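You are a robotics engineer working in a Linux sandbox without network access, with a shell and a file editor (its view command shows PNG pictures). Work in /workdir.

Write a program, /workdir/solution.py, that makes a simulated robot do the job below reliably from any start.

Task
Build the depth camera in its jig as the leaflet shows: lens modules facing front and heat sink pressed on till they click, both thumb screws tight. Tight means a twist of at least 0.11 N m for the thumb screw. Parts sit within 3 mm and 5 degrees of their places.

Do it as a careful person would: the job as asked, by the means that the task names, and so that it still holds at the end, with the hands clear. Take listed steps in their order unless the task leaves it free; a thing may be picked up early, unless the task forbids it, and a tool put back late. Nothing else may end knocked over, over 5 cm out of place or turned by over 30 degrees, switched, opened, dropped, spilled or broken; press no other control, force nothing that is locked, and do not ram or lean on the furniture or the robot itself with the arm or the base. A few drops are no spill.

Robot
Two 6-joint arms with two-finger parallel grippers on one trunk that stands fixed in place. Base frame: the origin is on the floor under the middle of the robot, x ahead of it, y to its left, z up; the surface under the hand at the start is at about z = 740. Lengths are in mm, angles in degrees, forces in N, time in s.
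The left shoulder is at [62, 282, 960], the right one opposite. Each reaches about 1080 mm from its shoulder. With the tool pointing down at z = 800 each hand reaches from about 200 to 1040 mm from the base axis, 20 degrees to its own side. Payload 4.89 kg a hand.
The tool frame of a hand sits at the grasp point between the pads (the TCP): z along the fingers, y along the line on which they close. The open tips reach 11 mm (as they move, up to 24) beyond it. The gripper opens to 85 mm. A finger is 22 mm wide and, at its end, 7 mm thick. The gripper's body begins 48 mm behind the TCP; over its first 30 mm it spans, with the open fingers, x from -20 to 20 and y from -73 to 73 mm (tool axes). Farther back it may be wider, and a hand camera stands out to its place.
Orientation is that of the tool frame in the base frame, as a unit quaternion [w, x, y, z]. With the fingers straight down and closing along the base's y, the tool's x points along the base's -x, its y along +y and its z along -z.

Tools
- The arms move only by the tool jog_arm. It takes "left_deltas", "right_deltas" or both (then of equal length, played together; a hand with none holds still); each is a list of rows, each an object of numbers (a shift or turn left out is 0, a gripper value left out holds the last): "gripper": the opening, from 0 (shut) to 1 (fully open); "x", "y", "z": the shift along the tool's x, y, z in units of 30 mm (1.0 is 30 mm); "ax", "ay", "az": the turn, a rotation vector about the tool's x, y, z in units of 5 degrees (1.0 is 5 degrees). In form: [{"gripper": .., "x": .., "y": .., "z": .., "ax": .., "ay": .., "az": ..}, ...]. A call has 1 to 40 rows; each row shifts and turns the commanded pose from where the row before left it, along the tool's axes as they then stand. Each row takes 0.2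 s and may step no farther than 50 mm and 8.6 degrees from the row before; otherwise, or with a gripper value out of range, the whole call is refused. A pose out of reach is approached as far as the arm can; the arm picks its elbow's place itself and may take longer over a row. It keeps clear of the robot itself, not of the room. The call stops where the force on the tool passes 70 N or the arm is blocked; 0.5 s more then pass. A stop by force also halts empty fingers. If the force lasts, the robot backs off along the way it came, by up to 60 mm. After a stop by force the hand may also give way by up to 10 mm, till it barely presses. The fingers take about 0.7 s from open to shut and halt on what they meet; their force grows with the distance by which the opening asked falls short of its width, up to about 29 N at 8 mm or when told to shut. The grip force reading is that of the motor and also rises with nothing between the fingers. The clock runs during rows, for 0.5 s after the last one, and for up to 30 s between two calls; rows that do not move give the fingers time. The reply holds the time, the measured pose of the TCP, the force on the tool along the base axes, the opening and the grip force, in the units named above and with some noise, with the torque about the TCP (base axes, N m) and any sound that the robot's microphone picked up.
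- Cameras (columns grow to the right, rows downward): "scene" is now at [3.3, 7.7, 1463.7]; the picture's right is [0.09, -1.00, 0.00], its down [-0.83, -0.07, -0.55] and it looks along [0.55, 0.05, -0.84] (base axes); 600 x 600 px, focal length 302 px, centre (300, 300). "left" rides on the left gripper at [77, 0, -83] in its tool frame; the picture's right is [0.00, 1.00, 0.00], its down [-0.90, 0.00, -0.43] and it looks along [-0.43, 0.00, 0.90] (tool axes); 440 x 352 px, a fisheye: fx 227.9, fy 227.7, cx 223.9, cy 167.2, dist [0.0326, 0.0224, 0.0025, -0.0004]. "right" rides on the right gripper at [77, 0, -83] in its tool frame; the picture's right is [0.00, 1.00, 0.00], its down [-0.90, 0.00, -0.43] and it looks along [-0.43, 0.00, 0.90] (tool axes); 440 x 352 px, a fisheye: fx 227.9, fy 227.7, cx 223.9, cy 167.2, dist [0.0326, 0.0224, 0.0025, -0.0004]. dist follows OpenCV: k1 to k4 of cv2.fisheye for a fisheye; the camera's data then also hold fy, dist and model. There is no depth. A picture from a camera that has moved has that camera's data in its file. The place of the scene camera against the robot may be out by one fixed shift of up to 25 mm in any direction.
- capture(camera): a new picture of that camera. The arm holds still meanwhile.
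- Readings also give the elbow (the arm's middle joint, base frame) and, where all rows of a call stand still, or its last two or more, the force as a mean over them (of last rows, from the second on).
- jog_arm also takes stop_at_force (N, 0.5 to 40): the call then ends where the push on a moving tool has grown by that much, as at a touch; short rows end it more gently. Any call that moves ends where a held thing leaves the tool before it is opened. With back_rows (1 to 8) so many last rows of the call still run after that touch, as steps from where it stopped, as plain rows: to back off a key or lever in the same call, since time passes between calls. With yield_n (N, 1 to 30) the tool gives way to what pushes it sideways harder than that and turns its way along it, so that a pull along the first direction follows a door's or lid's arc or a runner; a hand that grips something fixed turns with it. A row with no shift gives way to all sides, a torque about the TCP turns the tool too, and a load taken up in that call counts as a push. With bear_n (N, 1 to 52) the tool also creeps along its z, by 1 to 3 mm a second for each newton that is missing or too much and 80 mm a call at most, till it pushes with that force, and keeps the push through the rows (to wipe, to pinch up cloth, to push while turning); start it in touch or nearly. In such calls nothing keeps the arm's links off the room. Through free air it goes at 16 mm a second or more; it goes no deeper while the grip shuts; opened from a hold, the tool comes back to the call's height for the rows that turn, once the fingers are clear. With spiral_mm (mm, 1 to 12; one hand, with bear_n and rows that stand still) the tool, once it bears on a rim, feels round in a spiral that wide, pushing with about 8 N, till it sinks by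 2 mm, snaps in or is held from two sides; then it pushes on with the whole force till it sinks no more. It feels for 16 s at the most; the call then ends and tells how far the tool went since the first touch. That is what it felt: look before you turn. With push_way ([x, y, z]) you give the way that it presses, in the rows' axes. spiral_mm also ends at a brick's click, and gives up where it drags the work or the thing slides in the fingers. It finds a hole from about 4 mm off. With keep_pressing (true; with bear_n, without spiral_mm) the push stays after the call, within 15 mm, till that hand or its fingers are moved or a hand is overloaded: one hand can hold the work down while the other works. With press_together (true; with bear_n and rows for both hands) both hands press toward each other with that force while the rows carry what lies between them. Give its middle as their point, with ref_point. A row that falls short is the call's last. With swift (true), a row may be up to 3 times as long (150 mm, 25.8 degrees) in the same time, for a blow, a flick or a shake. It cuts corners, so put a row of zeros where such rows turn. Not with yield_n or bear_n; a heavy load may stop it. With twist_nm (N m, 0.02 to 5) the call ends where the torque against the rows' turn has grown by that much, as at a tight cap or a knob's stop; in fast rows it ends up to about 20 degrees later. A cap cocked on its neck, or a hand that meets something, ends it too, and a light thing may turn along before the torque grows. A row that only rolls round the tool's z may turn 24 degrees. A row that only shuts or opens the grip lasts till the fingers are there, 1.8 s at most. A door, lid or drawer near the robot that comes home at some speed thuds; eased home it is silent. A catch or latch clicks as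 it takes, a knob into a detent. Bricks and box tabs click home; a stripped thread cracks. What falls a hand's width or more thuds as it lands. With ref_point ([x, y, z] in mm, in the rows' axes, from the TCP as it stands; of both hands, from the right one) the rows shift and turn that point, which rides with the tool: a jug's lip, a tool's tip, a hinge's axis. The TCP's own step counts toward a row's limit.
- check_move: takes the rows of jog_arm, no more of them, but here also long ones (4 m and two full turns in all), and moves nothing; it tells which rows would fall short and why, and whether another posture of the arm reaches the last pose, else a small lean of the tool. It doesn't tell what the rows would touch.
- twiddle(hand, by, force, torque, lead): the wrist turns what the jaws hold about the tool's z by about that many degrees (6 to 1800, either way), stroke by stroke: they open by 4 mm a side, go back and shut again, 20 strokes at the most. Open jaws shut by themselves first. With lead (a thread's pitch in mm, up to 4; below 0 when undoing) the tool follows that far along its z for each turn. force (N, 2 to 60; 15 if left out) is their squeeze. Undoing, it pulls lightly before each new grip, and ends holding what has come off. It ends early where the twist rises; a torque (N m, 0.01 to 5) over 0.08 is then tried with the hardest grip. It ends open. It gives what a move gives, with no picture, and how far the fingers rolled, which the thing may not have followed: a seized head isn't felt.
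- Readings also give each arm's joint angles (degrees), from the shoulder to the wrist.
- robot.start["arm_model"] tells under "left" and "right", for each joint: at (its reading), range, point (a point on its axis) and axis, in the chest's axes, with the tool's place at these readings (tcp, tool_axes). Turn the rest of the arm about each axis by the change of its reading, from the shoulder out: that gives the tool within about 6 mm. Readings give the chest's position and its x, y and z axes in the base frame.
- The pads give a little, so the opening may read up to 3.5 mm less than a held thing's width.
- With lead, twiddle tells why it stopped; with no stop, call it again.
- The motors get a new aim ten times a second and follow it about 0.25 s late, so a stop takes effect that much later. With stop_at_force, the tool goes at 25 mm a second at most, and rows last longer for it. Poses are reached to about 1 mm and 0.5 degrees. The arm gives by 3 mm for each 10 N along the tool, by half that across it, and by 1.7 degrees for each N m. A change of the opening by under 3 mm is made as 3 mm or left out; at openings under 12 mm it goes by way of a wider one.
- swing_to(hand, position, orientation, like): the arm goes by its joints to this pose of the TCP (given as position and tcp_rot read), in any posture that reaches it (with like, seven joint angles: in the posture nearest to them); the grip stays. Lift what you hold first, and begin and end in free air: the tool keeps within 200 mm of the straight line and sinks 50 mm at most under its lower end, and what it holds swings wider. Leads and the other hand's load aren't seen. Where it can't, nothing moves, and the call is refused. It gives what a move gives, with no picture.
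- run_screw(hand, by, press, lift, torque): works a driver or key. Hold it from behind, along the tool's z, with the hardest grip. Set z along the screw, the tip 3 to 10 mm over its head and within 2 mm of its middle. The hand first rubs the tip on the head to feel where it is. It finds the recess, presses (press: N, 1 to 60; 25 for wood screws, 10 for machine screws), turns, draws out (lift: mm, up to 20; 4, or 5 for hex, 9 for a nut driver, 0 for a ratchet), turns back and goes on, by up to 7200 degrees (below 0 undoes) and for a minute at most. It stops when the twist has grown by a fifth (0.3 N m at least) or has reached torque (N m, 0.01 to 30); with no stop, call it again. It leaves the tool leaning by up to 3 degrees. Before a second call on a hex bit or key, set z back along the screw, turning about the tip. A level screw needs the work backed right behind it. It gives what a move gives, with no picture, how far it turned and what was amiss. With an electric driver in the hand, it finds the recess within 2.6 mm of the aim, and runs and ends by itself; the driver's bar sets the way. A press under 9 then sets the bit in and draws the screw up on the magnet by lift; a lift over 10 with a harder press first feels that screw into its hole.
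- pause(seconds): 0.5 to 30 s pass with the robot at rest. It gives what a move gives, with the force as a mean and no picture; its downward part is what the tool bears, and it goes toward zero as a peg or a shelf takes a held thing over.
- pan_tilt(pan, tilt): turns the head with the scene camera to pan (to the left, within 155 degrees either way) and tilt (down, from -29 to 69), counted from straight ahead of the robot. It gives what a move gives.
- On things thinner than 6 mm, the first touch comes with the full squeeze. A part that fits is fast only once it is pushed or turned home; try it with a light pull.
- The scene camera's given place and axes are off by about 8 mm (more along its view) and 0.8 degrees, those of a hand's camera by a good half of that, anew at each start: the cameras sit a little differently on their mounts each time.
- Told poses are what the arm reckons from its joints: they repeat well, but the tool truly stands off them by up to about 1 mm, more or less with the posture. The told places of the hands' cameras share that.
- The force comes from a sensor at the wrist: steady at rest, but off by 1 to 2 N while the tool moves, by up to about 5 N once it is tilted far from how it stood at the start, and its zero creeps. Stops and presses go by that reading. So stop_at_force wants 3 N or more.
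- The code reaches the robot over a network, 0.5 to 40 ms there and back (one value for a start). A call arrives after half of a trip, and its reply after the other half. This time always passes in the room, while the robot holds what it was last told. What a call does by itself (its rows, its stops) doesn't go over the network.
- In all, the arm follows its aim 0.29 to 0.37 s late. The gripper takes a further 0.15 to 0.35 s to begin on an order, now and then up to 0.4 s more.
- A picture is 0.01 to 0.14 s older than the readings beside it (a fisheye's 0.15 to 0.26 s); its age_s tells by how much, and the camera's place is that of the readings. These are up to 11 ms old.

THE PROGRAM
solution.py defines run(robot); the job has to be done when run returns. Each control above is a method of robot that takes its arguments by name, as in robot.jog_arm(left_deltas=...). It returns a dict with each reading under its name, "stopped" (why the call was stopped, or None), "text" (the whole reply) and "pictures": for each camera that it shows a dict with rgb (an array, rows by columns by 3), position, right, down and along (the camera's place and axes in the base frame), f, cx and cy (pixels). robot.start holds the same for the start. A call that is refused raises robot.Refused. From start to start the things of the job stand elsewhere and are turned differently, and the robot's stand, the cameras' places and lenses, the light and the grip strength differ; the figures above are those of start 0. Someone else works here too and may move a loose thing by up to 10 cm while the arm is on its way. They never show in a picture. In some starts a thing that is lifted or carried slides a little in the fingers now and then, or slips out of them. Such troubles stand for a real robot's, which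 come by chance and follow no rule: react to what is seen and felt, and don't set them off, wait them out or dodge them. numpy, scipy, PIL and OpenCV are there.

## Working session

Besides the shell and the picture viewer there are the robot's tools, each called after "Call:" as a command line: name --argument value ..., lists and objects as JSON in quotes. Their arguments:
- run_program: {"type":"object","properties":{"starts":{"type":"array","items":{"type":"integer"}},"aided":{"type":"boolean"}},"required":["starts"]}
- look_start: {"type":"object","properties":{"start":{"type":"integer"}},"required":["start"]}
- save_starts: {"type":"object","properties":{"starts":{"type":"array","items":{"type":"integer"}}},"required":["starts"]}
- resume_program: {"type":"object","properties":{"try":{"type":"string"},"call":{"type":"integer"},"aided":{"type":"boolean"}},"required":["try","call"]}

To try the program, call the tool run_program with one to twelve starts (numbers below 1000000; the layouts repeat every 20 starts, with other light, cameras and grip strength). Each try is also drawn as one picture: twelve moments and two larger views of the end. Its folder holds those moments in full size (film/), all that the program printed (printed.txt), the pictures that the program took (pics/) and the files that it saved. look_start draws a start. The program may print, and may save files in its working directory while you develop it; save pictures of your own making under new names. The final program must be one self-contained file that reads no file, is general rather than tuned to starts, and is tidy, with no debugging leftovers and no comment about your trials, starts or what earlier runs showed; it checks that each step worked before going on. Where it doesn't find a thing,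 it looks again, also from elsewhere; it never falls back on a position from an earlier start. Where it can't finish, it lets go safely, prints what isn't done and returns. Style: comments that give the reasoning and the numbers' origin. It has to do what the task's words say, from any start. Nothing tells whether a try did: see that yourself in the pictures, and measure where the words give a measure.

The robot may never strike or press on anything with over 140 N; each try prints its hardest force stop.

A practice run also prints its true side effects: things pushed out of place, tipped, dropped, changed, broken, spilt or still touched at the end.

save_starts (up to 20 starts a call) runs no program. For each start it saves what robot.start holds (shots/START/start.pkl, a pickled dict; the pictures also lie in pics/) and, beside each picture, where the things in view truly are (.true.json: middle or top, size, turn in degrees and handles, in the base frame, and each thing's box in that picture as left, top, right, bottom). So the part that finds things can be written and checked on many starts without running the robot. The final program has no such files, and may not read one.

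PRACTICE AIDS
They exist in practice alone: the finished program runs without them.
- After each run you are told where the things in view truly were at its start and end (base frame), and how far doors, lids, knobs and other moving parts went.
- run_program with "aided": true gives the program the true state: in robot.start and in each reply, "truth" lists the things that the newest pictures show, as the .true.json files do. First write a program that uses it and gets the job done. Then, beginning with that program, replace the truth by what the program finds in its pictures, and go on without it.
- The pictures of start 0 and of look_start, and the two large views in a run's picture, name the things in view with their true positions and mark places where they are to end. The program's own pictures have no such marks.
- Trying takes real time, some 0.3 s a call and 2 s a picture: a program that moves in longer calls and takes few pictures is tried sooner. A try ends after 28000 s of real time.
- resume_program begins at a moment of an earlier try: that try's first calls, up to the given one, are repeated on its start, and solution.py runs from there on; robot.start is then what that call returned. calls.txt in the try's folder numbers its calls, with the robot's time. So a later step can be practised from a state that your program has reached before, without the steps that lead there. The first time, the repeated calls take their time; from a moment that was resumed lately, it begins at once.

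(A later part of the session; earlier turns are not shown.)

```bash
cd /workdir && cat src/e_find.py src/f_arm.py
```

```text
# ---------------------------------------------------------------------------
# Finding things: a colour tells roughly where, the painted skin how it lies, the edges exactly.
# ---------------------------------------------------------------------------
RANDOM = np.random.default_rng(0)


def spots(paint, size, views, height=BENCH_Z + 15):
    """The places on the bench where a patch of that paint and length stands out, best first."""
    cell = 3.0
    grid = np.stack(np.meshgrid(np.arange(250, 1050, cell), np.arange(-750, 750, cell), [height]), -1)[:, :, 0]
    found, seen = 0, 0
    for view in views:
        uv = view.project(grid)
        # Flat lines of sight smear every upright thing over the bench, so they count for little.
        weight = np.clip(unit(view.pose[:3, 3] - grid)[..., 2] - 0.55, 0, 0.3)
        found += weight * np.maximum(sample(view.paints[paint], uv)[..., 0], 0)
        seen += weight * sample(view.open_pixels, uv)[..., 0]
    share = ndimage.gaussian_filter(found / np.maximum(seen, 0.2), 0.25 * size / cell)
    # A lead or a long edge of the same colour goes on beyond the patch.
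    ring = [ndimage.shift(share, spoke[:2] * (0.85 * size + 8) / cell, order=0) for spoke in spokes_round(2, 16)]
    merit = share - 0.7 * np.max(ring, 0)
    peaks = (share == ndimage.maximum_filter(share, int(size / cell))) & (merit > 0.01)
    return list(grid[peaks][np.argsort(-merit[peaks])])


def evidence(shape, poses, views, others=()):
    """For each pose: the skin's area (mm2) that shows the right paint less that with a wrong one, and all in sight."""
    points, normals, paints = shape.skin
    names, layer = np.unique(paints, return_inverse=True)
    net = whole = 0
    for view in views:
        in_camera = np.float32(inv(view.pose) @ poses)
        axes = in_camera[:, :3, :3].transpose(0, 2, 1)
        local = points @ axes + in_camera[:, None, :3, 3]
        to_eye = -(axes @ in_camera[:, :3, 3:])[..., 0] - shape.centre
        area = np.maximum(-((normals @ axes) * unit(local)).sum(2), 0) * shape.skin_in_sight[(to_eye @ SIGHT_LINES.T).argmax(1)]
        if others:
            area *= [view.sees(apply(T, points), others) for T in poses]
        uv = np.clip(view.pixels(local), 0, view.size - 1) + layer[:, None] * [0, view.size[1]]
        values = sample(np.vstack([view.paints[name] for name in names]), uv)[..., 0]
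        net, whole = net + (area * values).sum(1), whole + (area * (values != 0)).sum(1)
    return net / len(views), whole / len(views)


def paint_share(shape, T, views, others=()):
    """From 1, if all of the skin that is in sight shows its paint, to -1."""
    net, whole = evidence(shape, T[None], views, others)
    return net[0] / (whole[0] + 20)


def jittered(poses, centre, shifts, turns):
    """Each pose shifted, and turned about centre (in its own frame), at random along and about the base's axes."""
    new = poses.copy()
    spin = Rotation.from_rotvec(RANDOM.normal(size=(len(poses), 3)) * turns, degrees=True).as_matrix()
    new[:, :3, :3] = spin @ poses[:, :3, :3]
    new[:, :3, 3] += (poses[:, :3, :3] - new[:, :3, :3]) @ centre + RANDOM.normal(size=(len(poses), 3)) * shifts
    return new


def search(shape, spot, views, ups, tilt):
    """The best few poses near that spot, by evolution from random ones. ups are the shape's axes that may point up."""
    corners, centre, radius = shape.hull[::max(1, len(shape.hull) // 150)], shape.centre, shape.radius

    def merit(poses):
        # Nothing sinks into the bench, and little lies higher than the pads and their rails.
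        foot = (poses[:, 2, :3] @ corners.T).min(1) + poses[:, 2, 3] - BENCH_Z
        return evidence(shape, poses, views)[0] - radius * (np.maximum(-1 - foot, 0) + 0.03 * np.maximum(foot - 5, 0))

    poses = np.array([turn(z=RANDOM.uniform(0, 360)) @ inv(frame((0, 0, 0), ups[i % len(ups)], (0.6, 0.5, 0.4)))
                      for i in range(360)])
    poses[:, :3, 3] = spot - poses[:, :3, :3] @ centre
    poses = jittered(poses, centre, (0.15 * radius, 0.15 * radius, 2), (tilt / 2, tilt / 2, 0))
    merits = merit(poses)
    # Many lines of descent at first, so that look-alike poses are all tried; then fewer, with finer steps.
    for lines, step in ((36, 1.0), (18, 0.6), (9, 0.35), (4, 0.2)):
        best = np.argsort(-merits)[:lines]
        poses, merits = poses[best], merits[best]
        for _ in range(6):
            young = jittered(np.repeat(poses, 144 // lines, 0), centre, step * (1.5 + 0.04 * radius),
                             step * np.array([tilt / 3, tilt / 3, 9]))
            young_merits = merit(young).reshape(lines, -1)
            pick = young_merits.argmax(1)
            better = young_merits.max(1) > merits
            poses[better] = young.reshape(lines, -1, 4, 4)[better, pick[better]]
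            merits = np.maximum(merits, young_merits.max(1))
    order = np.argsort(-merits)
    return poses[order], merits[order]


def settle(shape, guesses, views, others, tilt):
    """The best edge fit from any of the guesses, and then from shaken copies of it: edges side by side can trap a fit."""
    def best(poses):
        return max((fit(shape, T, views, [3, 3, 3, tilt, tilt, 6], (4, 3, 2, 1.5, 1.2), others, shift(*apply(T, shape.centre)))
                    for T in poses), key=lambda result: result[1] + 0.5 * paint_share(shape, result[0], views, others))

    T = best(guesses)[0]
    shaken = jittered(np.array([T] * 5), shape.centre, (1.5, 1.5, 2), (tilt / 2, tilt / 2, 3))
    return best([T, shift(z=3) @ T, shift(z=-3) @ T, *shaken])


def find_pad(shape, views, places):
    """A pad lies flat on the bench, with its back away from the robot."""
    results = [(None, 0.0)]
    for place in places:
        for T in search(shape, place, views, [UP], 0)[0]:
            results += [fit(shape, shift(*T[:2, 3], PAD_Z) @ turn(z=(heading(T[:3, 0]) + way) % 180 - 180), views,
                            [10, 10, 0.5, 0.1, 0.1, 5], (8, 6, 4, 3, 2, 1.5)) for way in (0, 90)]
    return max(results, key=lambda result: result[1])


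def find_case(view, places):
    """The case as one picture shows it, wherever the camera truly sits, and the share of its edges that agree."""
    results = [(None, 0.0)]
    for place in places:
        T = search(CASE, place, [view], [UP], 0)[0][0]
        results += [fit(CASE, shift(*T[:2, 3], JIG_Z + off) @ turn(z=heading(T[:3, 0])), [view],
                        [10, 10, 10, 0.5, 0.5, 5], (6, 4, 3, 2, 1.5)) for off in (-8, 0, 8)]
    return max(results, key=lambda result: result[1])


def calibrate(arm, views, case):
    """Finds how the camera truly sits on the hand, and the case as this arm reckons it, from views of the case."""
    x = np.zeros(12)

    def errors(x):
        mount, T = MOUNT @ motion(x[:6]), case @ motion(x[6:])
        return np.concatenate([m.errors(inv(m.view.tool @ mount) @ T) for m in sets]
                              + [m.errors(inv(mount)) for m in pads])

    def step(scale):
        # The task gives the mount's error as about 4 mm and half a degree.
        return improve(errors, x, np.concatenate([m.weights for m in sets] + [4 * m.weights for m in pads]),
                       scale, [4, 4, 6, 0.5, 0.5, 0.5, 20, 20, 1, 0.3, 0.3, 10])

    # The case has many edges side by side, so each picture is first matched by itself.
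    sets = [Matches(view, CASE, find_case(view, [apply(case, (0, 0, 15))])[0], 1.5) for view in views]
    pads = []
    for scale in (30, 8, 3, 1):
        x = step(scale)
    # Then the finger pads join in: they tie the camera to the grip.
    for reach in (6, 4, 3, 2, 1.5, 1.2):
        arm.mount_error = motion(x[:6])
        sets = [Matches(view, CASE, case @ motion(x[6:]), min(reach, 2)) for view in views]
        pads = [Matches(view, view.hand, view.tool, reach) for view in views]
        x = step(0.5 * reach)
    arm.mount_error, case = motion(x[:6]), case @ motion(x[6:])
    return case, min(agreement(CASE, case, [view]) for view in views)


# ---------------------------------------------------------------------------
# The arms.
# ---------------------------------------------------------------------------
FULL_GAP = 85.0
FINGERS_DOWN = turn(y=180)     # the task's "straight down" pose: the camera is on the robot's side
GIVE = 0.5                     # mm that the arm gives for each newton, as measured when it presses down


class Trouble(Exception):
    """A step did not come out as it should."""


class Lost(Trouble):
    """A part is not to be found."""


def hand_down(position, bearing=0.0, lean=0.0):
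    """The tool pointing down, its camera looking towards that heading; a lean above 0 raises the camera."""
    return shift(*position) @ turn(z=bearing) @ FINGERS_DOWN @ turn(y=lean)


class Arm:
    def __init__(self, robot, side, state):
        self.robot, self.side, self.state = robot, side, state
        self.sign = 1 if side == "left" else -1
        self.mount_error, self.offset = np.eye(4), np.zeros(3)    # of the camera on the hand, of the arm in the room
        self.aim = self.pose    # the commanded pose, which the rows of jog_arm build on
        self.base_joint = np.array(robot.start["arm_model"][side]["point"][0][:2])
        self.greys, self.clicks = [], 0

    @property
    def pose(self):
        w, x, y, z = self.state[self.side + "_tcp_rot"]
        return pose(self.state[self.side + "_position"] + self.offset, Rotation.from_quat([x, y, z, w]).as_matrix())

    @property
    def white(self):
        """The bench's grey as this camera shows it. The first pictures show the most of the bench."""
        return np.median(self.greys[:5], 0)

    @property
    def gap(self):
        return self.state[self.side + "_finger_gap"]

    @property
    def force(self):
        return np.array(self.state.get(self.side + "_mean force", self.state[self.side + "_ft_force"]))

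    def call(self, control, **arguments):
        reply = getattr(self.robot, control)(**arguments)
        if "clock" in reply:
            self.state.clear()
            self.state.update(reply)
        self.clicks += any(sound in str(reply.get("heard")) for sound in ("snap", "click"))
        return reply

    def look(self):
        picture = self.call("capture", camera=self.side)["pictures"][self.side]
        self.greys.append(bench_colour(picture["rgb"]) if len(self.greys) < 5 else None)
        return View(picture, self)

    def split(self, T):
        """A tool pose as its lean (a rotation vector) and its heading, counted from the middle of the wrist's range."""
        lean = tipping(UP, -T[:3, 2])
        bearing = heading(-(turn(*-lean) @ T)[:3, 0])
        return lean, wrap(bearing - self.middle(T[:3, 3]))

    def middle(self, position):
        """The heading of the arm's plane, at which the last joint reads 0. The wrist stands 134 mm off that plane."""
        out = position[:2] - self.base_joint
        return heading(out) + self.sign * np.degrees(np.arcsin(134 / max(np.linalg.norm(out), 200)))

    def path(self, start, goal, step):
        """Poses along a straight line. The turn goes the way that keeps the last joint within its 175 degrees."""
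        (lean0, roll0), (lean1, roll1) = self.split(start), self.split(goal)
        a, b = start[:3, 3], goal[:3, 3]
        bearing0, bearing1 = roll0 + self.middle(a), roll1 + self.middle(b)
        turning = np.linalg.norm(lean1 - lean0) + abs(bearing1 - bearing0)
        n = int(max(np.linalg.norm(b - a) / step, turning / 8)) + 1
        return [shift(*(a + t * (b - a))) @ turn(*(lean0 + t * (lean1 - lean0)))
                @ turn(z=bearing0 + t * (bearing1 - bearing0)) @ FINGERS_DOWN for t in np.arange(1, n + 1) / n]

    def rows(self, poses):
        steps = [inv(a) @ b for a, b in zip([self.aim] + poses, poses)]
        return [dict(zip(("x", "y", "z", "ax", "ay", "az"), map(float, [*(s[:3, 3] / 30), *(rotvec(s) / 5)])))
                for s in steps]

    def play(self, poses, gap=None, **options):
        """Runs through the poses. Gives the reason if the robot stopped on the way."""
        for i in range(0, len(poses), 40):
            part = poses[i:i + 40]
            rows = self.rows(part)
            if gap is not None and i == 0:
                rows[0]["gripper"] = float(np.clip(gap / FULL_GAP, 0, 1))
            stopped = self.call("jog_arm", **{self.side + "_deltas": rows}, **options)["stopped"]
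            if not stopped:
                self.aim = part[-1]
                continue
            # After a touch the commanded pose stays on the row's line; after any other stop it is the measured one.
            row = min(int(re.search(r"row (\d+)|$", stopped)[1] or 1), len(part))
            before, after = ([self.aim] + part)[row - 1:row + 1]
            way = unit((after - before)[:3, 3])
            on_line = shift(*way * (way @ (self.pose - after)[:3, 3])) @ after
            self.aim = on_line if "row's line" in stopped and max(apart(on_line, self.pose)) < 1.5 else self.pose
            return stopped
        return None

    def route(self, goals, step):
        poses = [self.aim]
        for goal in goals:
            poses += self.path(poses[-1], goal, step)
        return poses[1:]

    def reaches(self, *goals):
        poses = self.route(goals, 100)
        poses = poses[::-(len(poses) // 40 + 1)][::-1]    # check_move takes 40 rows, but long ones
        return "short" not in self.call("check_move", **{self.side + "_deltas": self.rows(poses)})["text"]

    def follow(self, poses, gap=None, **options):
        """Runs through poses in free air and comes to rest there."""
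        # Two rows of rest: the arm follows 0.37 s late at the worst, and a picture may be 0.26 s old.
        stopped = self.play(poses + poses[-1:] * 2, gap, **options)
        if stopped:
            raise Trouble(f"the {self.side} arm stopped: {stopped}")
        # Errors in the commanded pose must not add up. But each pose is also missed by up to 0.5 mm at random,
        # so only a part of a small difference is taken over.
        off = inv(self.aim) @ self.pose
        gains = (0.4, 0.2) if max(apart(self.aim, self.pose)) < 1.5 else (1, 1)
        self.aim = self.aim @ motion([*gains[0] * off[:3, 3], *gains[1] * rotvec(off)])

    def move(self, *goals, step=45.0, **options):
        self.follow(self.route(goals, step), **options)

    def creep(self, *goals):
        """Moves close by things, and stops at a touch. The force reading is off by up to 2 N in motion."""
        self.move(*goals, step=5.0, stop_at_force=6)

    def grip(self, gap):
        self.play([self.aim], gap)
        return self.gap
```

```bash
cd /workdir && cat src/g_table.py src/h_bench.py
```

```text
# ---------------------------------------------------------------------------
# The loose parts: how each may lie, how it can be held and where it goes.
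# ---------------------------------------------------------------------------
Grip = namedtuple("Grip", "pose width cost seats")    # the tool in the part's frame; seats: it fits into the case


def top_grips(tips, closing, width, asides):
    """Grips from above with the finger tips at tips or, at some cost, beside or above that place."""
    return [Grip(frame(tips, -UP, way * closing) @ shift(aside, 0, -higher - tip_reach(width)), width,
                 2 * abs(aside) + 3 * higher, True)
            for way in (1, -1) for higher in (0, 3) for aside in asides]


def slant_grips(middle, closing, width):
    """Grips from all round the closing line, to turn a part over or to take it out of a tight spot."""
    return [Grip(frame(middle, np.cross(closing, (0.6, 0.5, 0.4)) if closing[2] else -UP, way * closing)
                 @ turn(y=slant) @ shift(aside, 0, depth - tip_reach(width)), width, 3 * abs(aside) + 4 * (4 - depth), False)
            for way in (1, -1) for slant in range(0, 360, 15) for depth in (4, 2, 0, -2) for aside in (0, -2, 2)]


def edge_grips(thickness, width):
    """Grips across the width of a flat thing that lies on a face, at best near one of its ends."""
    return [Grip(frame((x, face * (depth - thickness / 2), 0), face * Y, way * UP) @ shift(z=-tip_reach(width)),
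                 width, 60 - 2 * abs(x) + 2 * (8 - depth), False)
            for face in (1, -1) for way in (1, -1) for x in range(-30, 31, 15) for depth in (8, thickness - 0.5)]


class Thing:
    seated, hold = True, None

    def __init__(self, name, shape, place=None):
        self.name, self.shape, self.pose = name, shape, place

    @property
    def middle(self):
        return apply(self.pose, self.shape.centre)


class Part(Thing):
    """A thing that goes onto its base, at seat (in the base's frame)."""
    ups, tilts = [UP], [15]   # the axes that may point up where it lies, and by how much they may be off
    ups_after_fall = []       # and those that may do so once it has fallen
    twins = []                # changes of its pose that leave it looking much the same
    symmetries = [np.eye(4)]  # changes of its pose in which it fits just as well
    rests = [UP]              # the axes that may point up where it is put down: each is a quarter turn from the first
    sure = 0.5                # the share of its edges that must agree in every view; look-alikes stay below it
    hover, entry = 30, 5      # mm above its seat at which it is looked at, and at which it may first touch
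    clicks = False
    loose = 0.0               # mm that it stands above its seat before it is pressed or screwed home
    slack = 1.8               # mm above that up to which a touch is the seat, and not a rim
    release = 6.0             # mm by which the fingers open at the seat
    sweep = []                # the way on which it is slid over a rim, to feel for the opening
    # Where it is tried, one after the other. Arm and cameras together are good to about 1 mm.
    asides = [np.eye(4)] + [shift(*1.3 * level(bearing)) for bearing in (0, 180, 60, 240, 120, 300)]

    def __init__(self, name, shape, base, seat):
        super().__init__(name, shape)
        self.base, self.seat = base, seat
        self.seated = self.clicked = False
        self.last_seen, self.trail, self.misfits = None, [], 0

    @property
    def home(self):
        return self.base.pose @ self.seat

    def off_seat(self):
        """By how much it is beside its seat, above it, and turned from it."""
        off = apply(inv(self.home), self.middle) - self.shape.centre
        return np.hypot(*off[:2]), off[2], min(apart(self.pose, self.home @ s)[1] for s in self.symmetries)

    def fall(self, T):
        """It has slipped on its way to that pose, and may now lie any way, or lean on something."""
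        self.trail = np.linspace(self.pose, T, 30)
        self.pose, self.last_seen = None, apply(T, self.shape.centre)
        self.ups, self.tilts = type(self).ups + self.ups_after_fall, type(self).tilts + [45]

    def plain(self, T):
        """One pose for all those that can't be told apart."""
        return T

    def odds(self, T):
        """What speaks for a pose besides the picture, in shares of agreeing edges."""
        return 0.0


class Board(Part):
    side, paint, size = "left", "green", 80
    grips = top_grips((0, 4, CAN_TOP - 10), Y, 12, (0, -6, 6))
    hover = 45


class Lens(Part):
    side, size, ups, tilts, ups_after_fall = "left", 18, [UP, -Y], [25], [Y]
    twins = [around((0, 0, 10.5), turn(y=roll)) for roll in (90, 180, 270)]
    rests = [UP, X, -X, -Y]
    # In the case the fingers have room only before and behind a module: one of them bears on the barrel's rim.
    grips = (top_grips((0, -2.8, 6), Y, 21.6, (0, -3, 3))
             + slant_grips((0, -2.8, 10), Y, 21.6) + slant_grips((0, 0, 10), X, 18))
    # The rim and the rest before the click are too near in height to be told apart by a touch: the click tells.
    clicks, entry, loose, slack = True, 2.7, 1.0, 9

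    def __init__(self, paint, board):
        super().__init__(paint + " lens module", lens_shape(paint), board, shift(*SOCKETS[paint], BOARD_TOP))
        self.paint = paint

    def odds(self, T):
        # The chamfer is out of sight on an upright model, which so has fewer edges that can disagree.
        # And a module that would not go in was most likely not upright.
        return 0.08 * (1 + self.misfits) * (T[2, 2] < 0.5 and np.abs(T[2, :3]).max() > 0.9999)


class Sink(Part):
    side, paint, size, ups, ups_after_fall = "left", "fins", 36, [UP, Y], [-UP, X]
    sure = 0.6
    symmetries = [np.eye(4), turn(z=180)]
    rests = [UP, Y, -Y]
    grips = top_grips((0, 0, 7), X, 36, (0, -3, 3)) + slant_grips((0, 0, 9), X, 36) + slant_grips((0, 0, 9), Y, 18)
    clicks, entry, loose, slack = True, 2.0, 1.4, 9


class Plate(Part):
    side, paint, size, ups, tilts = "right", "teal", 94, [UP, Y], [0, 10]
    # The lens barrels stand close behind the plate: the fingers take only its top 6.5 mm.
    grips = top_grips((0, 0, 9), Y, 4, (0, -15, 15, -30, 30)) + edge_grips(4, 31.5)
    hover, entry, slack = 42, 30, 8
    release = 10.0    # below 12 mm the gripper would first open wider
    # Its chamfers centre it from side to side, but each end has to hit a slot that is only 0.7 mm wider than it.
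    sweep = [0.5 * step * Y for step in (0, 1, 2, 3, 1.5, 0, -1, -2, -3)]
    asides = [turn(z=yaw) for yaw in (0, 0.5, -0.5, 0, 1, -1)]

    def plain(self, T):
        # It looks the same every way round, and is kept as it came: with its right end on the right and its foot
        # down. Where it lies flat, its foot is the edge that is nearer to where the foot last was.
        before = [apply(P, (0, 0, -15)) for P in (self.trail if self.pose is None else [self.pose])]

        def merit(T):
            foot = apply(T, (0, 0, -15))
            flat = abs(T[2, 2]) < 0.6 and before
            return -T[1, 0] - (np.linalg.norm((before - foot)[:, :2], axis=1).min() if flat else foot[2])

        return max((T @ turn(*half_turn) for half_turn in (0 * X, 180 * X, 180 * Y, 180 * UP)), key=merit)


class Cover(Part):
    side, paint, size, tilts = "right", "beige", 100, [10]
    twins = [turn(z=180)]
    grips = top_grips((0, -2, 2.5), X, 15.5, (0, -12, 12))


class Screw(Part):
    side, paint, size, ups, tilts = "right", "black", 18, [UP, X], [25]
    # By its paint the head is much like a ball: its axis may point any way.
    twins = [around((0, 0, HEAD_HEIGHT / 2), turn(*slant * level(bearing)))
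             for slant, step in ((45, 60), (90, 30), (135, 60), (180, 360)) for bearing in range(0, 360, step)]
    sure = 0.43
    symmetries = [turn(z=bearing) for bearing in range(0, 360, 15)]
    rests = [X, -X]
    grips = ([grip for bearing in range(0, 180, 15) for grip in top_grips((0, 0, 3), level(bearing), 17.6, (0,))]
             + [grip for bearing in range(0, 180, 30) for grip in slant_grips((0, 0, 7), level(bearing), 17.6)])
    entry, loose, slack = SHAFT_LENGTH, 4.2, 2.8
    # A spiral out to 2.5 mm, in steps of 0.7 mm and with 1.1 mm between its rounds: the hole has 1.2 mm of play.
    sweep = [0.5 * np.sqrt(n) * level(162 * np.sqrt(n)) for n in range(26)]
    asides = [np.eye(4)] * 3

    def plain(self, T):
        across = np.cross(UP, T[:3, 2])
        return frame(T[:3, 3], T[:3, 2], across if np.linalg.norm(across) > 0.01 else Y)


def parts_in_order(case):
    """The leaflet's steps."""
    board = Board("circuit board", board_shape(), case, BOARD_IN_CASE)
    cover = Cover("cover", cover_shape(), case, COVER_IN_CASE)
    return [board, *(Lens(paint, board) for paint in ("red", "yellow", "blue")),
            Sink("heat sink", sink_shape(), board, shift(*SOCKETS["heat sink"], CHIP_TOP)),
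            Plate("face plate", plate_shape(), case, PLATE_IN_CASE), cover,
            *(Screw(side + " thumb screw", screw_shape(), cover, shift(*post, 0))
              for side, post in zip(("left", "right"), POSTS))]


def recognise(part, spot, views, others, pads):
    """The pose of the part near that spot, and how sure it is: the least that any one view agrees with it."""
    shape = part.shape

    def merit(result):
        T, share = result
        # Nothing sinks into the ground; what seems to hover is fitted wrongly, unless it lies on something else.
        return share + 0.5 * paint_share(shape, T, views, others) + part.odds(T) - 0.05 * abs(min(over_ground(shape, T, pads), 2))

    guesses = [T @ twin for up in part.ups for tilt in part.tilts for T in search(shape, spot, views, [up], tilt)[0][:1]
               for twin in [np.eye(4)] + part.twins]
    rough = [fit(shape, T, views, [3, 3, 3, 8, 8, 8], (4, 3, 2, 1.5), others, T @ shift(*shape.centre)) for T in guesses]
    results = []
    for T, _ in sorted(rough, key=merit, reverse=True)[:6]:
        T, share = settle(shape, [T], views, others, 6)
        T = part.plain(T)
        results.append((T, share))
        # Most things lie flat, and a fit can be some degrees off: the flat pose wins unless it fits clearly worse.
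        axis = max(np.vstack([T[:3, :3].T, -T[:3, :3].T]), key=lambda axis: axis[2])
        if angle(axis, UP) < 15:
            T = around(apply(T, shape.centre), turn(*tipping(axis, UP))) @ T
            T, share = settle(shape, [T, shift(z=-over_ground(shape, T, pads)) @ T], views, others, 0.01)
            results.append((part.plain(T), share + 0.08))
    global LAST; LAST=[(float(merit(r)),float(r[1]),r[0]) for r in results] #DEV
    T = max(results, key=merit)[0]
    gap = over_ground(shape, T, pads)
    if abs(gap) < 1.3:    # it lies on the ground, whose height is known better than the pictures tell
        T = fit(shape, shift(z=-gap) @ T, views, [1, 1, 0.01, 0.01, 0.01, 1], (1.5, 1.2), others, shift(*apply(T, shape.centre)))[0]
    painted = paint_share(shape, T, views, others) > 0.2
    return T, painted * min(agreement(shape, T, [view], others) for view in views)


def over_ground(shape, T, pads):
    """How far the shape is above the bench and the pads that lie on it."""
    points = apply(T, shape.hull)
    on_pad = np.any([(np.abs(apply(inv(pad), points)[:, :2]) < (113, 98)).all(1) for pad in pads], 0)
    return (points[:, 2] - np.where(on_pad, PAD_Z, BENCH_Z)).min()


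# ---------------------------------------------------------------------------
# What is known of the bench, and the looks that find it out.
# ---------------------------------------------------------------------------
CLOSE_LOOKS = [(-45, -15), (0, 12), (45, -15)]    # bearing and lean: three lines of sight about 45 degrees apart
LOOKOUT_Z = 1060.0                                # from here one picture takes in a whole pad and what is round it


def looking_at(point, bearing, lean, distance):
    """The tool pose that shows the point a little above the picture's middle, clear of the fingers."""
    T = hand_down((0, 0, 0), bearing, lean)
    return shift(*(point - apply(T @ MOUNT, (0, -0.09 * distance, distance)))) @ T


def lookout(x, y, z=LOOKOUT_Z):
    """The tool pose with the camera at that place, looking nearly straight down."""
    return looking_at(np.array([x, y, z]), 0, 15, 0)


class Bench:
    def __init__(self, robot):
        state = dict(robot.start)
        self.arms = {side: Arm(robot, side, state) for side in ("left", "right")}
        self.case = Thing("case", CASE)
        self.pads = {side: Thing(side + " pad", pad_shape(side)) for side in self.arms}
        self.parts = parts_in_order(self.case)
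        self.parked = set()

    def things(self, but=None):
        return [thing for thing in (self.case, *self.pads.values(), *self.parts) if thing.pose is not None and thing is not but]

    def screens(self, but, point):
        """The things near that point whose places are known well enough to tell what they hide."""
        return [(thing.shape, thing.pose) for thing in self.things(but) if thing.seated
                and np.linalg.norm(thing.middle - point) < thing.shape.radius + 100]

    # ----- Getting about -----

    def travel(self, arm, goal, gap=None, load=None):
        """Moves up, over the highest thing on the bench and down to goal. load: points that ride with the tool."""
        body = [hand_shape(round(g), True).hull for g in (arm.gap, arm.gap if gap is None else gap)]
        body = np.vstack(body + ([] if load is None else [load]))
        # The margin allows for a load that has slid down in the fingers.
        ceiling = 14 + max([JIG_Z + CASE_TOP] + [apply(t.pose, t.shape.hull)[:, 2].max() for t in self.things() if not t.hold])

        def raised(T):
            return shift(z=max(0.0, ceiling - apply(T, body)[:, 2].min())) @ T

        stops = [raised(arm.aim), raised(goal)]
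        if self.case.pose is not None and np.linalg.norm((goal - arm.aim)[:2, 3]) > 100:
            # Leaflets stand along the back of the bench: a longer way sideways is gone in front of them.
            front = self.case.pose[0, 3] + 60
            stops[1:1] = [shift(x=front - T[0, 3]) @ T for T in stops if T[0, 3] > front + 20]
        poses = [arm.aim]
        for i, stop in enumerate(stops + [goal]):
            if np.abs(stop - poses[-1]).max() > 1e-6:
                leg = arm.path(poses[-1], stop, 35)
                poses += [raised(T) for T in leg] if 0 < i < len(stops) else leg
        arm.follow(poses[1:] or poses, gap)

    def park(self, arm):
        if arm.side not in self.parked:
            self.travel(arm, hand_down((420, arm.sign * 480, 1000)), FULL_GAP)
            self.parked.add(arm.side)

    def other(self, arm):
        return self.arms["left" if arm.side == "right" else "right"]

    def use(self, side):
        """That arm, with the other one out of its way."""
        self.park(self.other(self.arms[side]))
        self.parked.discard(side)
        return self.arms[side]

    def arm_for(self, part, point):
        """The arm on the side of the part's pad, unless the point is well over on the other side."""
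        across = point[1] - self.case.pose[1, 3]
        return self.use(part.side if abs(across) < 150 else "left" if across > 0 else "right")

    def look(self, arm, T, gap=FULL_GAP):
        self.travel(arm, T, gap)
        return arm.look()

    def look_closely(self, arm, point, looks, distance=175):
        if arm.split(arm.aim)[1] + arm.middle(arm.aim[:3, 3]) > 0:
            looks = looks[::-1]    # begin with the bearing that is nearer
        views = []
        for bearing, lean in looks:
            # Very near the robot and very far from it, some leans are out of reach.
            poses = [looking_at(point, bearing, lean + change, distance) for change in (0, 12, -12, -24)]
            views.append(self.look(arm, next((T for T in poses if arm.reaches(T)), poses[0])))
        return views

    # ----- The first look round -----

    def survey(self):
        views = []
        for side in ("right", "left"):
            arm = self.use(side)
            self.calibrate(arm)
            own = [self.look(arm, T) for T in self.lookouts(arm)]
            beside = [p for p in spots("pink", 200, own) if arm.sign * (p - self.case.middle)[1] > 0]
            T, share = find_pad(self.pads[side].shape, own, beside[:1])
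            if share > 0.3:
                self.pads[side].pose = shift(z=PAD_Z - T[2, 3]) @ T
            views += own
        # The heat sink comes last: anything of bare metal looks like it, and by then the rest is accounted for.
        for part in sorted(self.parts, key=lambda part: isinstance(part, Sink)):
            part.pose = next(iter(self.sightings(part, views)), None)
            part.last_seen = None if part.pose is None else part.middle

    def lookouts(self, arm):
        x, y = self.case.pose[:2, 3]
        return [lookout(x - 90, y + arm.sign * 140), lookout(x - 40, y + arm.sign * 330)]

    def calibrate(self, arm):
        """Looks at the case from four sides, to learn where the camera truly sits and where the case is."""
        for x, y in ((600, 30), (520, -120), (520, 180), (680, 30)):
            case = self.case.pose
            if case is None:
                view = self.look(arm, lookout(x, y))
                case, share = find_case(view, spots("beige", 100, [view])[:3])
                if share < 0.5:    # the case gives 0.65 or more, anything else under 0.5
                    continue
                case = shift(*case[:2, 3], JIG_Z) @ turn(z=heading(case[:3, 0]))
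            # The third look is with the fingers nearly shut, which shows their pads.
            looks = [(-90 * arm.sign, 0, 130, FULL_GAP), (0, 0, 130, FULL_GAP), (0, -25, 100, 20), (90 * arm.sign, 0, 130, FULL_GAP)]
            views = [self.look(arm, hand_down(case[:3, 3] + up * UP + (0 if lean else 15) * level(bearing), bearing, lean), gap)
                     for bearing, lean, up, gap in looks]
            case, share = calibrate(arm, views, case)
            print(f"{arm.side} calib", fmt(case), share, fmt(arm.mount_error)) #DEV
            if share > 0.45:
                if self.case.pose is None:
                    self.case.pose = shift(*case[:2, 3], JIG_Z) @ turn(z=heading(case[:3, 0]))
                # Each arm reckons its place up to 1 mm off. From here on both count from the case.
                arm.offset = (self.case.pose - case)[:3, 3]
                arm.aim = shift(*arm.offset) @ arm.aim
                return
            arm.mount_error = np.eye(4)
        raise Trouble("the case can't be made out")

    # ----- Finding a part -----

    def sightings(self, part, views, near=None):
        """Rough poses that the part may have by these views, the likeliest first."""
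        if near is None:    # the middle of its pad, give or take
            near = self.case.middle + (0, 260 * self.arms[part.side].sign, 0)

        def doubt(spot):
            # Plugs, leads and the leaflet's drawings can look like parts, but they lie farther off or are known.
            column = np.array([(*spot[:2], z) for z in np.arange(BENCH_Z, BENCH_Z + 60, 4)])
            taken = any(t.shape.distance(apply(inv(t.pose), column)).min() < 4
                        for t in self.things(part) if t not in self.pads.values())
            return 0.5 * taken + max(0.0, np.linalg.norm((spot - near)[:2]) - 140) / 300

        # The bench's front edge is 250 mm before the case.
        places = [spot for spot in spots(part.paint, part.size, views) if -240 < spot[0] - self.case.middle[0] < 300]
        found = []
        for rank, spot in sorted(enumerate(places), key=lambda place: 0.04 * place[0] + doubt(place[1]))[:5]:
            nearest = sorted(views, key=lambda view: np.linalg.norm(view.pose[:3, 3] - spot))[:2]
            T = search(part.shape, self.on_top(part, spot), nearest, part.ups, np.mean(part.tilts))[0][0]
            screens = self.screens(part, spot)
            T, share = fit(part.shape, T, nearest, [3, 3, 3, 6, 6, 6], others=screens, about=T @ shift(*part.shape.centre))
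            looks = share + paint_share(part.shape, T, nearest, screens)
            if looks > 0.4:
                found.append((looks - 0.04 * rank - doubt(apply(T, part.shape.centre)), T))
        print("sightings", part.name, [(round(float(m), 2), apply(T, part.shape.centre).round().tolist()) for m, T in found]) #DEV
        return [T for _, T in sorted(found, key=lambda f: -f[0])]

    def on_top(self, part, spot):
        """The spot at the height at which a small thing would lie there."""
        column = np.array([(*spot[:2], z) for z in np.arange(BENCH_Z, BENCH_Z + 70, 2)])
        solid = np.any([shape.distance(apply(inv(T), column)) < 1 for shape, T in self.screens(part, spot)] + [column[:, 2] == BENCH_Z], 0)
        return column[solid][-1] + 10 * UP

    def leads(self, part):
        """Points at which to look for the part: where it was, then what ever wider looks turn up."""
        if part.pose is not None:
            yield part.middle
        x, y = self.case.pose[:2, 3]
        if part.last_seen is not None:
            near = part.last_seen
            arm = self.arm_for(part, near)
            views = [self.look(arm, lookout(np.clip(near[0] - 60, 380, x + 60), near[1] + aside)) for aside in (-60, 60)]
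            yield from (apply(T, part.shape.centre) for T in self.sightings(part, views, near)[:3])
        for low in (False, True):
            for side in sorted(self.arms, key=lambda side: side != part.side):
                arm = self.use(side)
                places = [lookout(max(x - back, 380), y + arm.sign * out, 960) for back, way in ((200, 1), (20, -1))
                          for out in (40, 220, 400)[::way]] if low else self.lookouts(arm)
                views = [self.look(arm, T) for T in places]
                yield from (apply(T, part.shape.centre) for T in self.sightings(part, views)[:3])

    def find(self, part):
        """Measures how the part lies. Gives the arm that did so, which is the one to take it."""
        tried = []
        for point in self.leads(part):
            arm = self.arm_for(part, point)
            # A place that turns up again may hold the part half hidden: look from other sides, and ask for less.
            again = min(2, sum(np.linalg.norm((point - p)[:2]) < 20 for p in tried))
            tried.append(point)
            views = self.look_closely(arm, point, [(b + (0, 50, -50)[again], lean + 5 * again) for b, lean in CLOSE_LOOKS])
            if self.make_out(part, point, views, part.sure - 0.05 * again):
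                for other in self.parts:    # the fingers will have to get past its neighbours
                    if other is not part and not other.seated and other.pose is not None:
                        if np.linalg.norm(other.middle - part.middle) < other.shape.radius + part.shape.radius + 30:
                            self.make_out(other, other.middle, views, other.sure - 0.15)
                return arm
            part.pose = None
        raise Lost(f"the {part.name} is nowhere to be seen")

    def make_out(self, part, point, views, needed):
        pads = [pad.pose for pad in self.pads.values() if pad.pose is not None]
        T, sure = recognise(part, point, views, self.screens(part, point), pads)
        middle = apply(T, part.shape.centre)
        print("make_out", part.name, np.round(point), "->", fmt(T), "tilt %.0f sure %.2f" % (angle(T[:3, 2], UP), sure)) #DEV
        same = [other for other in self.parts if other is not part and other.pose is not None
                and other.paint == part.paint and np.linalg.norm(other.middle - middle) < 10]
        if sure < needed or any(other.seated for other in same):
            return False
        for other in same:    # the two screws are alike: they swap their names
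            other.pose, other.last_seen = part.pose, part.last_seen
            if other.pose is not None and np.linalg.norm(other.middle - middle) < 10:
                other.pose = None
        part.pose, part.last_seen = T, middle
        return True
```

```bash
cd /workdir && cat src/i_plan.py
```

```text
# ---------------------------------------------------------------------------
# Choosing a grip, and where to take the part with it.
# ---------------------------------------------------------------------------
Plan = namedtuple("Plan", "grip opening target purpose")    # the purpose is "seat", "rest" or "hand over"
STAND_OFF = 45.0    # mm before the grip at which the camera has a last clear look
# The outermost points of the hand, its camera and the wrist, in the tool frame.
OUTLINE = np.array([(0, 73, -50), (0, -73, -50), (100, 0, -80), (100, 0, -130)]
                   + [(*55 * level(a)[:2], -back) for a in range(0, 360, 90) for back in (150, 250, 330)])


def awkwardness(bench, arm, T):
    """The cost of a tool pose: by its lean, by the wrist's roll, and by how far it may reach into a leaflet."""
    lean, roll = angle(T[:3, 2], -UP), abs(arm.split(T)[1])
    sideways = abs(90 - angle(T[:3, 1], UP))
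    if lean > 62 or sideways > 50 or roll > 165:
        return np.inf
    # The leaflets stand 110 mm or more behind the case's middle, lean back by 0.6 and are 265 mm high.
    x, _, z = (apply(T, OUTLINE) - (bench.case.pose[0, 3], 0, BENCH_Z)).T
    into_leaflet = np.max(x - 110 - 0.6 * z, where=z < 300, initial=-np.inf)
    return 0.2 * lean + lean ** 2 / 200 + 0.5 * sideways + roll / 25 + 2 * max(0.0, into_leaflet + 15)


def room(shape, T, things):
    """The least distance between a shape at T and the things or the bench."""
    points = apply(T, shape.hull)
    least, points = points[:, 2].min() - BENCH_Z, points[points[:, 2] < BENCH_Z + 80]
    for thing in things:
        near = points[np.linalg.norm(points - thing.middle, axis=1) < thing.shape.radius + 6]
        if len(near):
            least = min(least, thing.shape.distance(apply(inv(thing.pose), near)).min(),
                        shape.distance(apply(inv(T) @ thing.pose, thing.shape.hull)).min())
    return least


def finger_room(grip, opening, T, things):
    """The least room that the hand has, open or shut, at a part with pose T."""
    return min(room(hand_shape(round(gap, 1), True), T @ grip.pose, things) for gap in (opening, grip.width))


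def free_places(bench, arm, part):
    """The two places on the arm's pad that are farthest from all else."""
    pad = bench.pads[arm.side]
    if pad.pose is None:
        return []
    places = apply(pad.pose, [(x, y, 0) for x in range(-75, 76, 15) for y in range(-60, 61, 15)])
    standing = np.vstack([np.vstack([apply(t.pose, t.shape.hull), t.middle]) for t in bench.things(part)])
    standing = standing[standing[:, 2] > PAD_Z + 1, :2]
    merit = np.array([min(np.linalg.norm(standing - p[:2], axis=1).min(), part.shape.radius + 45) for p in places])
    merit -= 0.02 * np.abs(places[:, 0] - 580)    # where the arm leans most freely
    for thing in bench.things(part):
        merit -= 100 * (thing.shape.distance(apply(inv(thing.pose), places + 7 * UP)) < 6.9) * (thing is not pad)
    first = places[merit.argmax()]
    return [first, places[(merit - 100 * (np.linalg.norm(places - first, axis=1) < 50)).argmax()]]


def resting_poses(part, grip, places):
    """How a part may be put down at these places with that grip, each with its cost."""
    for up in part.rests:
        if angle(grip.pose[:3, 2], -up) < 62 and abs(grip.pose[:3, 1] @ up) < 0.1:
            lying = turn(*tipping(up, UP))
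            lying[:3, 3] = -apply(lying, part.shape.centre) * (1, 1, 0) - apply(lying, part.shape.hull)[:, 2].min() * UP
            for place in places:
                for yaw in range(0, 360, 30):
                    T = shift(*place) @ turn(z=yaw) @ lying
                    # Best upright and turned as in the case; else with its top to one side, where there is room to lean.
                    yield (0.1 * angle(T[:3, 0], part.home[:3, 0]) if up is UP else 200 + 30 * abs(T[0, 2])), T


def targets(bench, arm, part, grip, places):
    """Where a part may be taken with that grip: the cost, its pose there, and the purpose. Without places, to its seat."""
    if not places:
        # A screw may be set into its hole with the hand aslant, to be taken anew from above.
        if grip.seats or (isinstance(part, Screw) and angle(grip.pose[:3, 2], -UP) < 62):
            yield from ((0 if grip.seats else 100, part.home @ s, "seat") for s in part.symmetries)
    elif isinstance(part, Plate) and not grip.seats:
        # Held by its edges it can't be stood up, for one finger is under its foot. The other hand has to take it:
        # the two meet beside the case at a right angle, each leaning by 45 degrees to its own side.
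        T = shift(*bench.case.middle + (-60, -160, 65)) @ turn(x=-45 * arm.sign) @ FINGERS_DOWN @ inv(grip.pose)
        yield 150 * (T[2, 2] < 0), T, "hand over"
    else:
        yield from ((cost, T, "rest") for cost, T in resting_poses(part, grip, places))


def plan(bench, arm, part, in_seat=False):
    """The cheapest way to take the part to its seat; failing that, to a place from which that will be easier."""
    things = bench.things(part)
    picks = []
    for grip in part.grips:
        cost = grip.cost + awkwardness(bench, arm, part.pose @ grip.pose)
        if cost < np.inf and (grip.seats or not in_seat):
            # Wide open fingers forgive the most; narrower ones get past a neighbour.
            for opening, extra in ((grip.width + 14, 0), (max(grip.width + 7, 13), 5)):
                clear = finger_room(grip, opening, part.pose, things)
                picks.append((cost + extra + 4 * max(0.0, 3.5 - clear), clear, grip, opening))
                if clear > 3.5:
                    break
    if in_seat:
        return Plan(*min(picks, key=lambda pick: pick[0] + 20 * max(0.0, 1 - pick[1]))[2:], part.pose, "seat")
    # The measured poses are good to about 1 mm. As a last resort the fingers may brush a neighbour or the ground.
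    for least in (1.2, 0, -1.5):
        for places in ([], free_places(bench, arm, part)):
            options = [(cost + extra + awkwardness(bench, arm, T @ grip.pose), Plan(grip, opening, T, purpose))
                       for cost, clear, grip, opening in picks if clear > least
                       for extra, T, purpose in targets(bench, arm, part, grip, places)]
            refusals = 0
            for cost, option in sorted(options, key=lambda option: option[0]):
                grip, _, T, purpose = option
                if cost == np.inf or refusals > 40:
                    break
                if not (purpose == "seat" and grip.seats):
                    T = shift(z=part.loose * (purpose == "seat")) @ T
                    if finger_room(grip, grip.width + part.release, T, things) < 1.2:
                        continue
                    if purpose == "rest" and room(part.shape, shift(z=3) @ T, things) < 2.5:
                        continue
                start, end = part.pose @ grip.pose, T @ grip.pose
                if arm.reaches(start @ shift(z=-STAND_OFF), start, shift(z=60) @ start, shift(z=60) @ end, end):
                    print("plan", part.name, "cost %.0f" % cost, "open", option.opening, purpose, "pick", fmt(start), "lean %.0f roll %.0f" % (angle(start[:3, 2], -UP), arm.split(start)[1]), "end", fmt(end), "lean %.0f roll %.0f" % (angle(end[:3, 2], -UP), arm.split(end)[1]), "room %.1f" % finger_room(grip, option.opening, part.pose, things)) #DEV
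                    return option
                refusals += 1
    return None


def way_out(bench, arm, part):
    """How the shut fingers can push a part into the open: the tool's first pose and its last."""
    things, hand = bench.things(part), hand_shape(0, True)
    points = apply(part.pose, part.shape.hull)
    foot, top = points[:, 2].min(), points[:, 2].max()
    standing = np.vstack([apply(thing.pose, thing.shape.hull) for thing in things])
    standing = standing[(standing[:, 2] > foot + 1) & (np.linalg.norm(standing - part.middle, axis=1) < part.shape.radius + 70)]

    def crowding(way):
        # What it would rub on the way, and what would stand round it at the end. By the chance factor,
        # a push that has led nowhere is not repeated for ever.
        gaps = [part.shape.distance(apply(inv(shift(*t * way) @ part.pose), standing)) for t in (0.25, 0.5, 0.75, 1)]
        return (np.exp(-np.array(gaps) / 2).sum() / 4 + np.exp(-gaps[-1] / 6).sum() + 0.01 * np.linalg.norm(way)) * RANDOM.uniform(1, 1.3)

    for way in sorted((far * level(bearing) for far in (12, 25, 45) for bearing in range(0, 360, 15)), key=crowding):
        along, across = ((points - part.middle) @ np.stack([unit(way), np.cross(UP, unit(way))], 1)).T
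        for turned, half in ((90, 7), (-90, 7), (0, 11), (180, 11)):    # half the size of the shut tips along the way
            behind = part.middle + (along[np.abs(across) < 18 - half].min() - half - 3) * unit(way)
            for z in np.arange(foot + 1.5, top - 1.5, 3.5):
                first = hand_down((*behind[:2], z + tip_reach(0)), heading(way) + turned)
                poses = [shift(*t * (way + 3 * unit(way))) @ first for t in np.linspace(0, 1, 5)]
                if all(awkwardness(bench, arm, T) < 60 and room(hand, T, things) > 0.7 for T in poses) and arm.reaches(*poses):
                    return first, poses[-1]
    raise Trouble("the fingers can't get at it")
```

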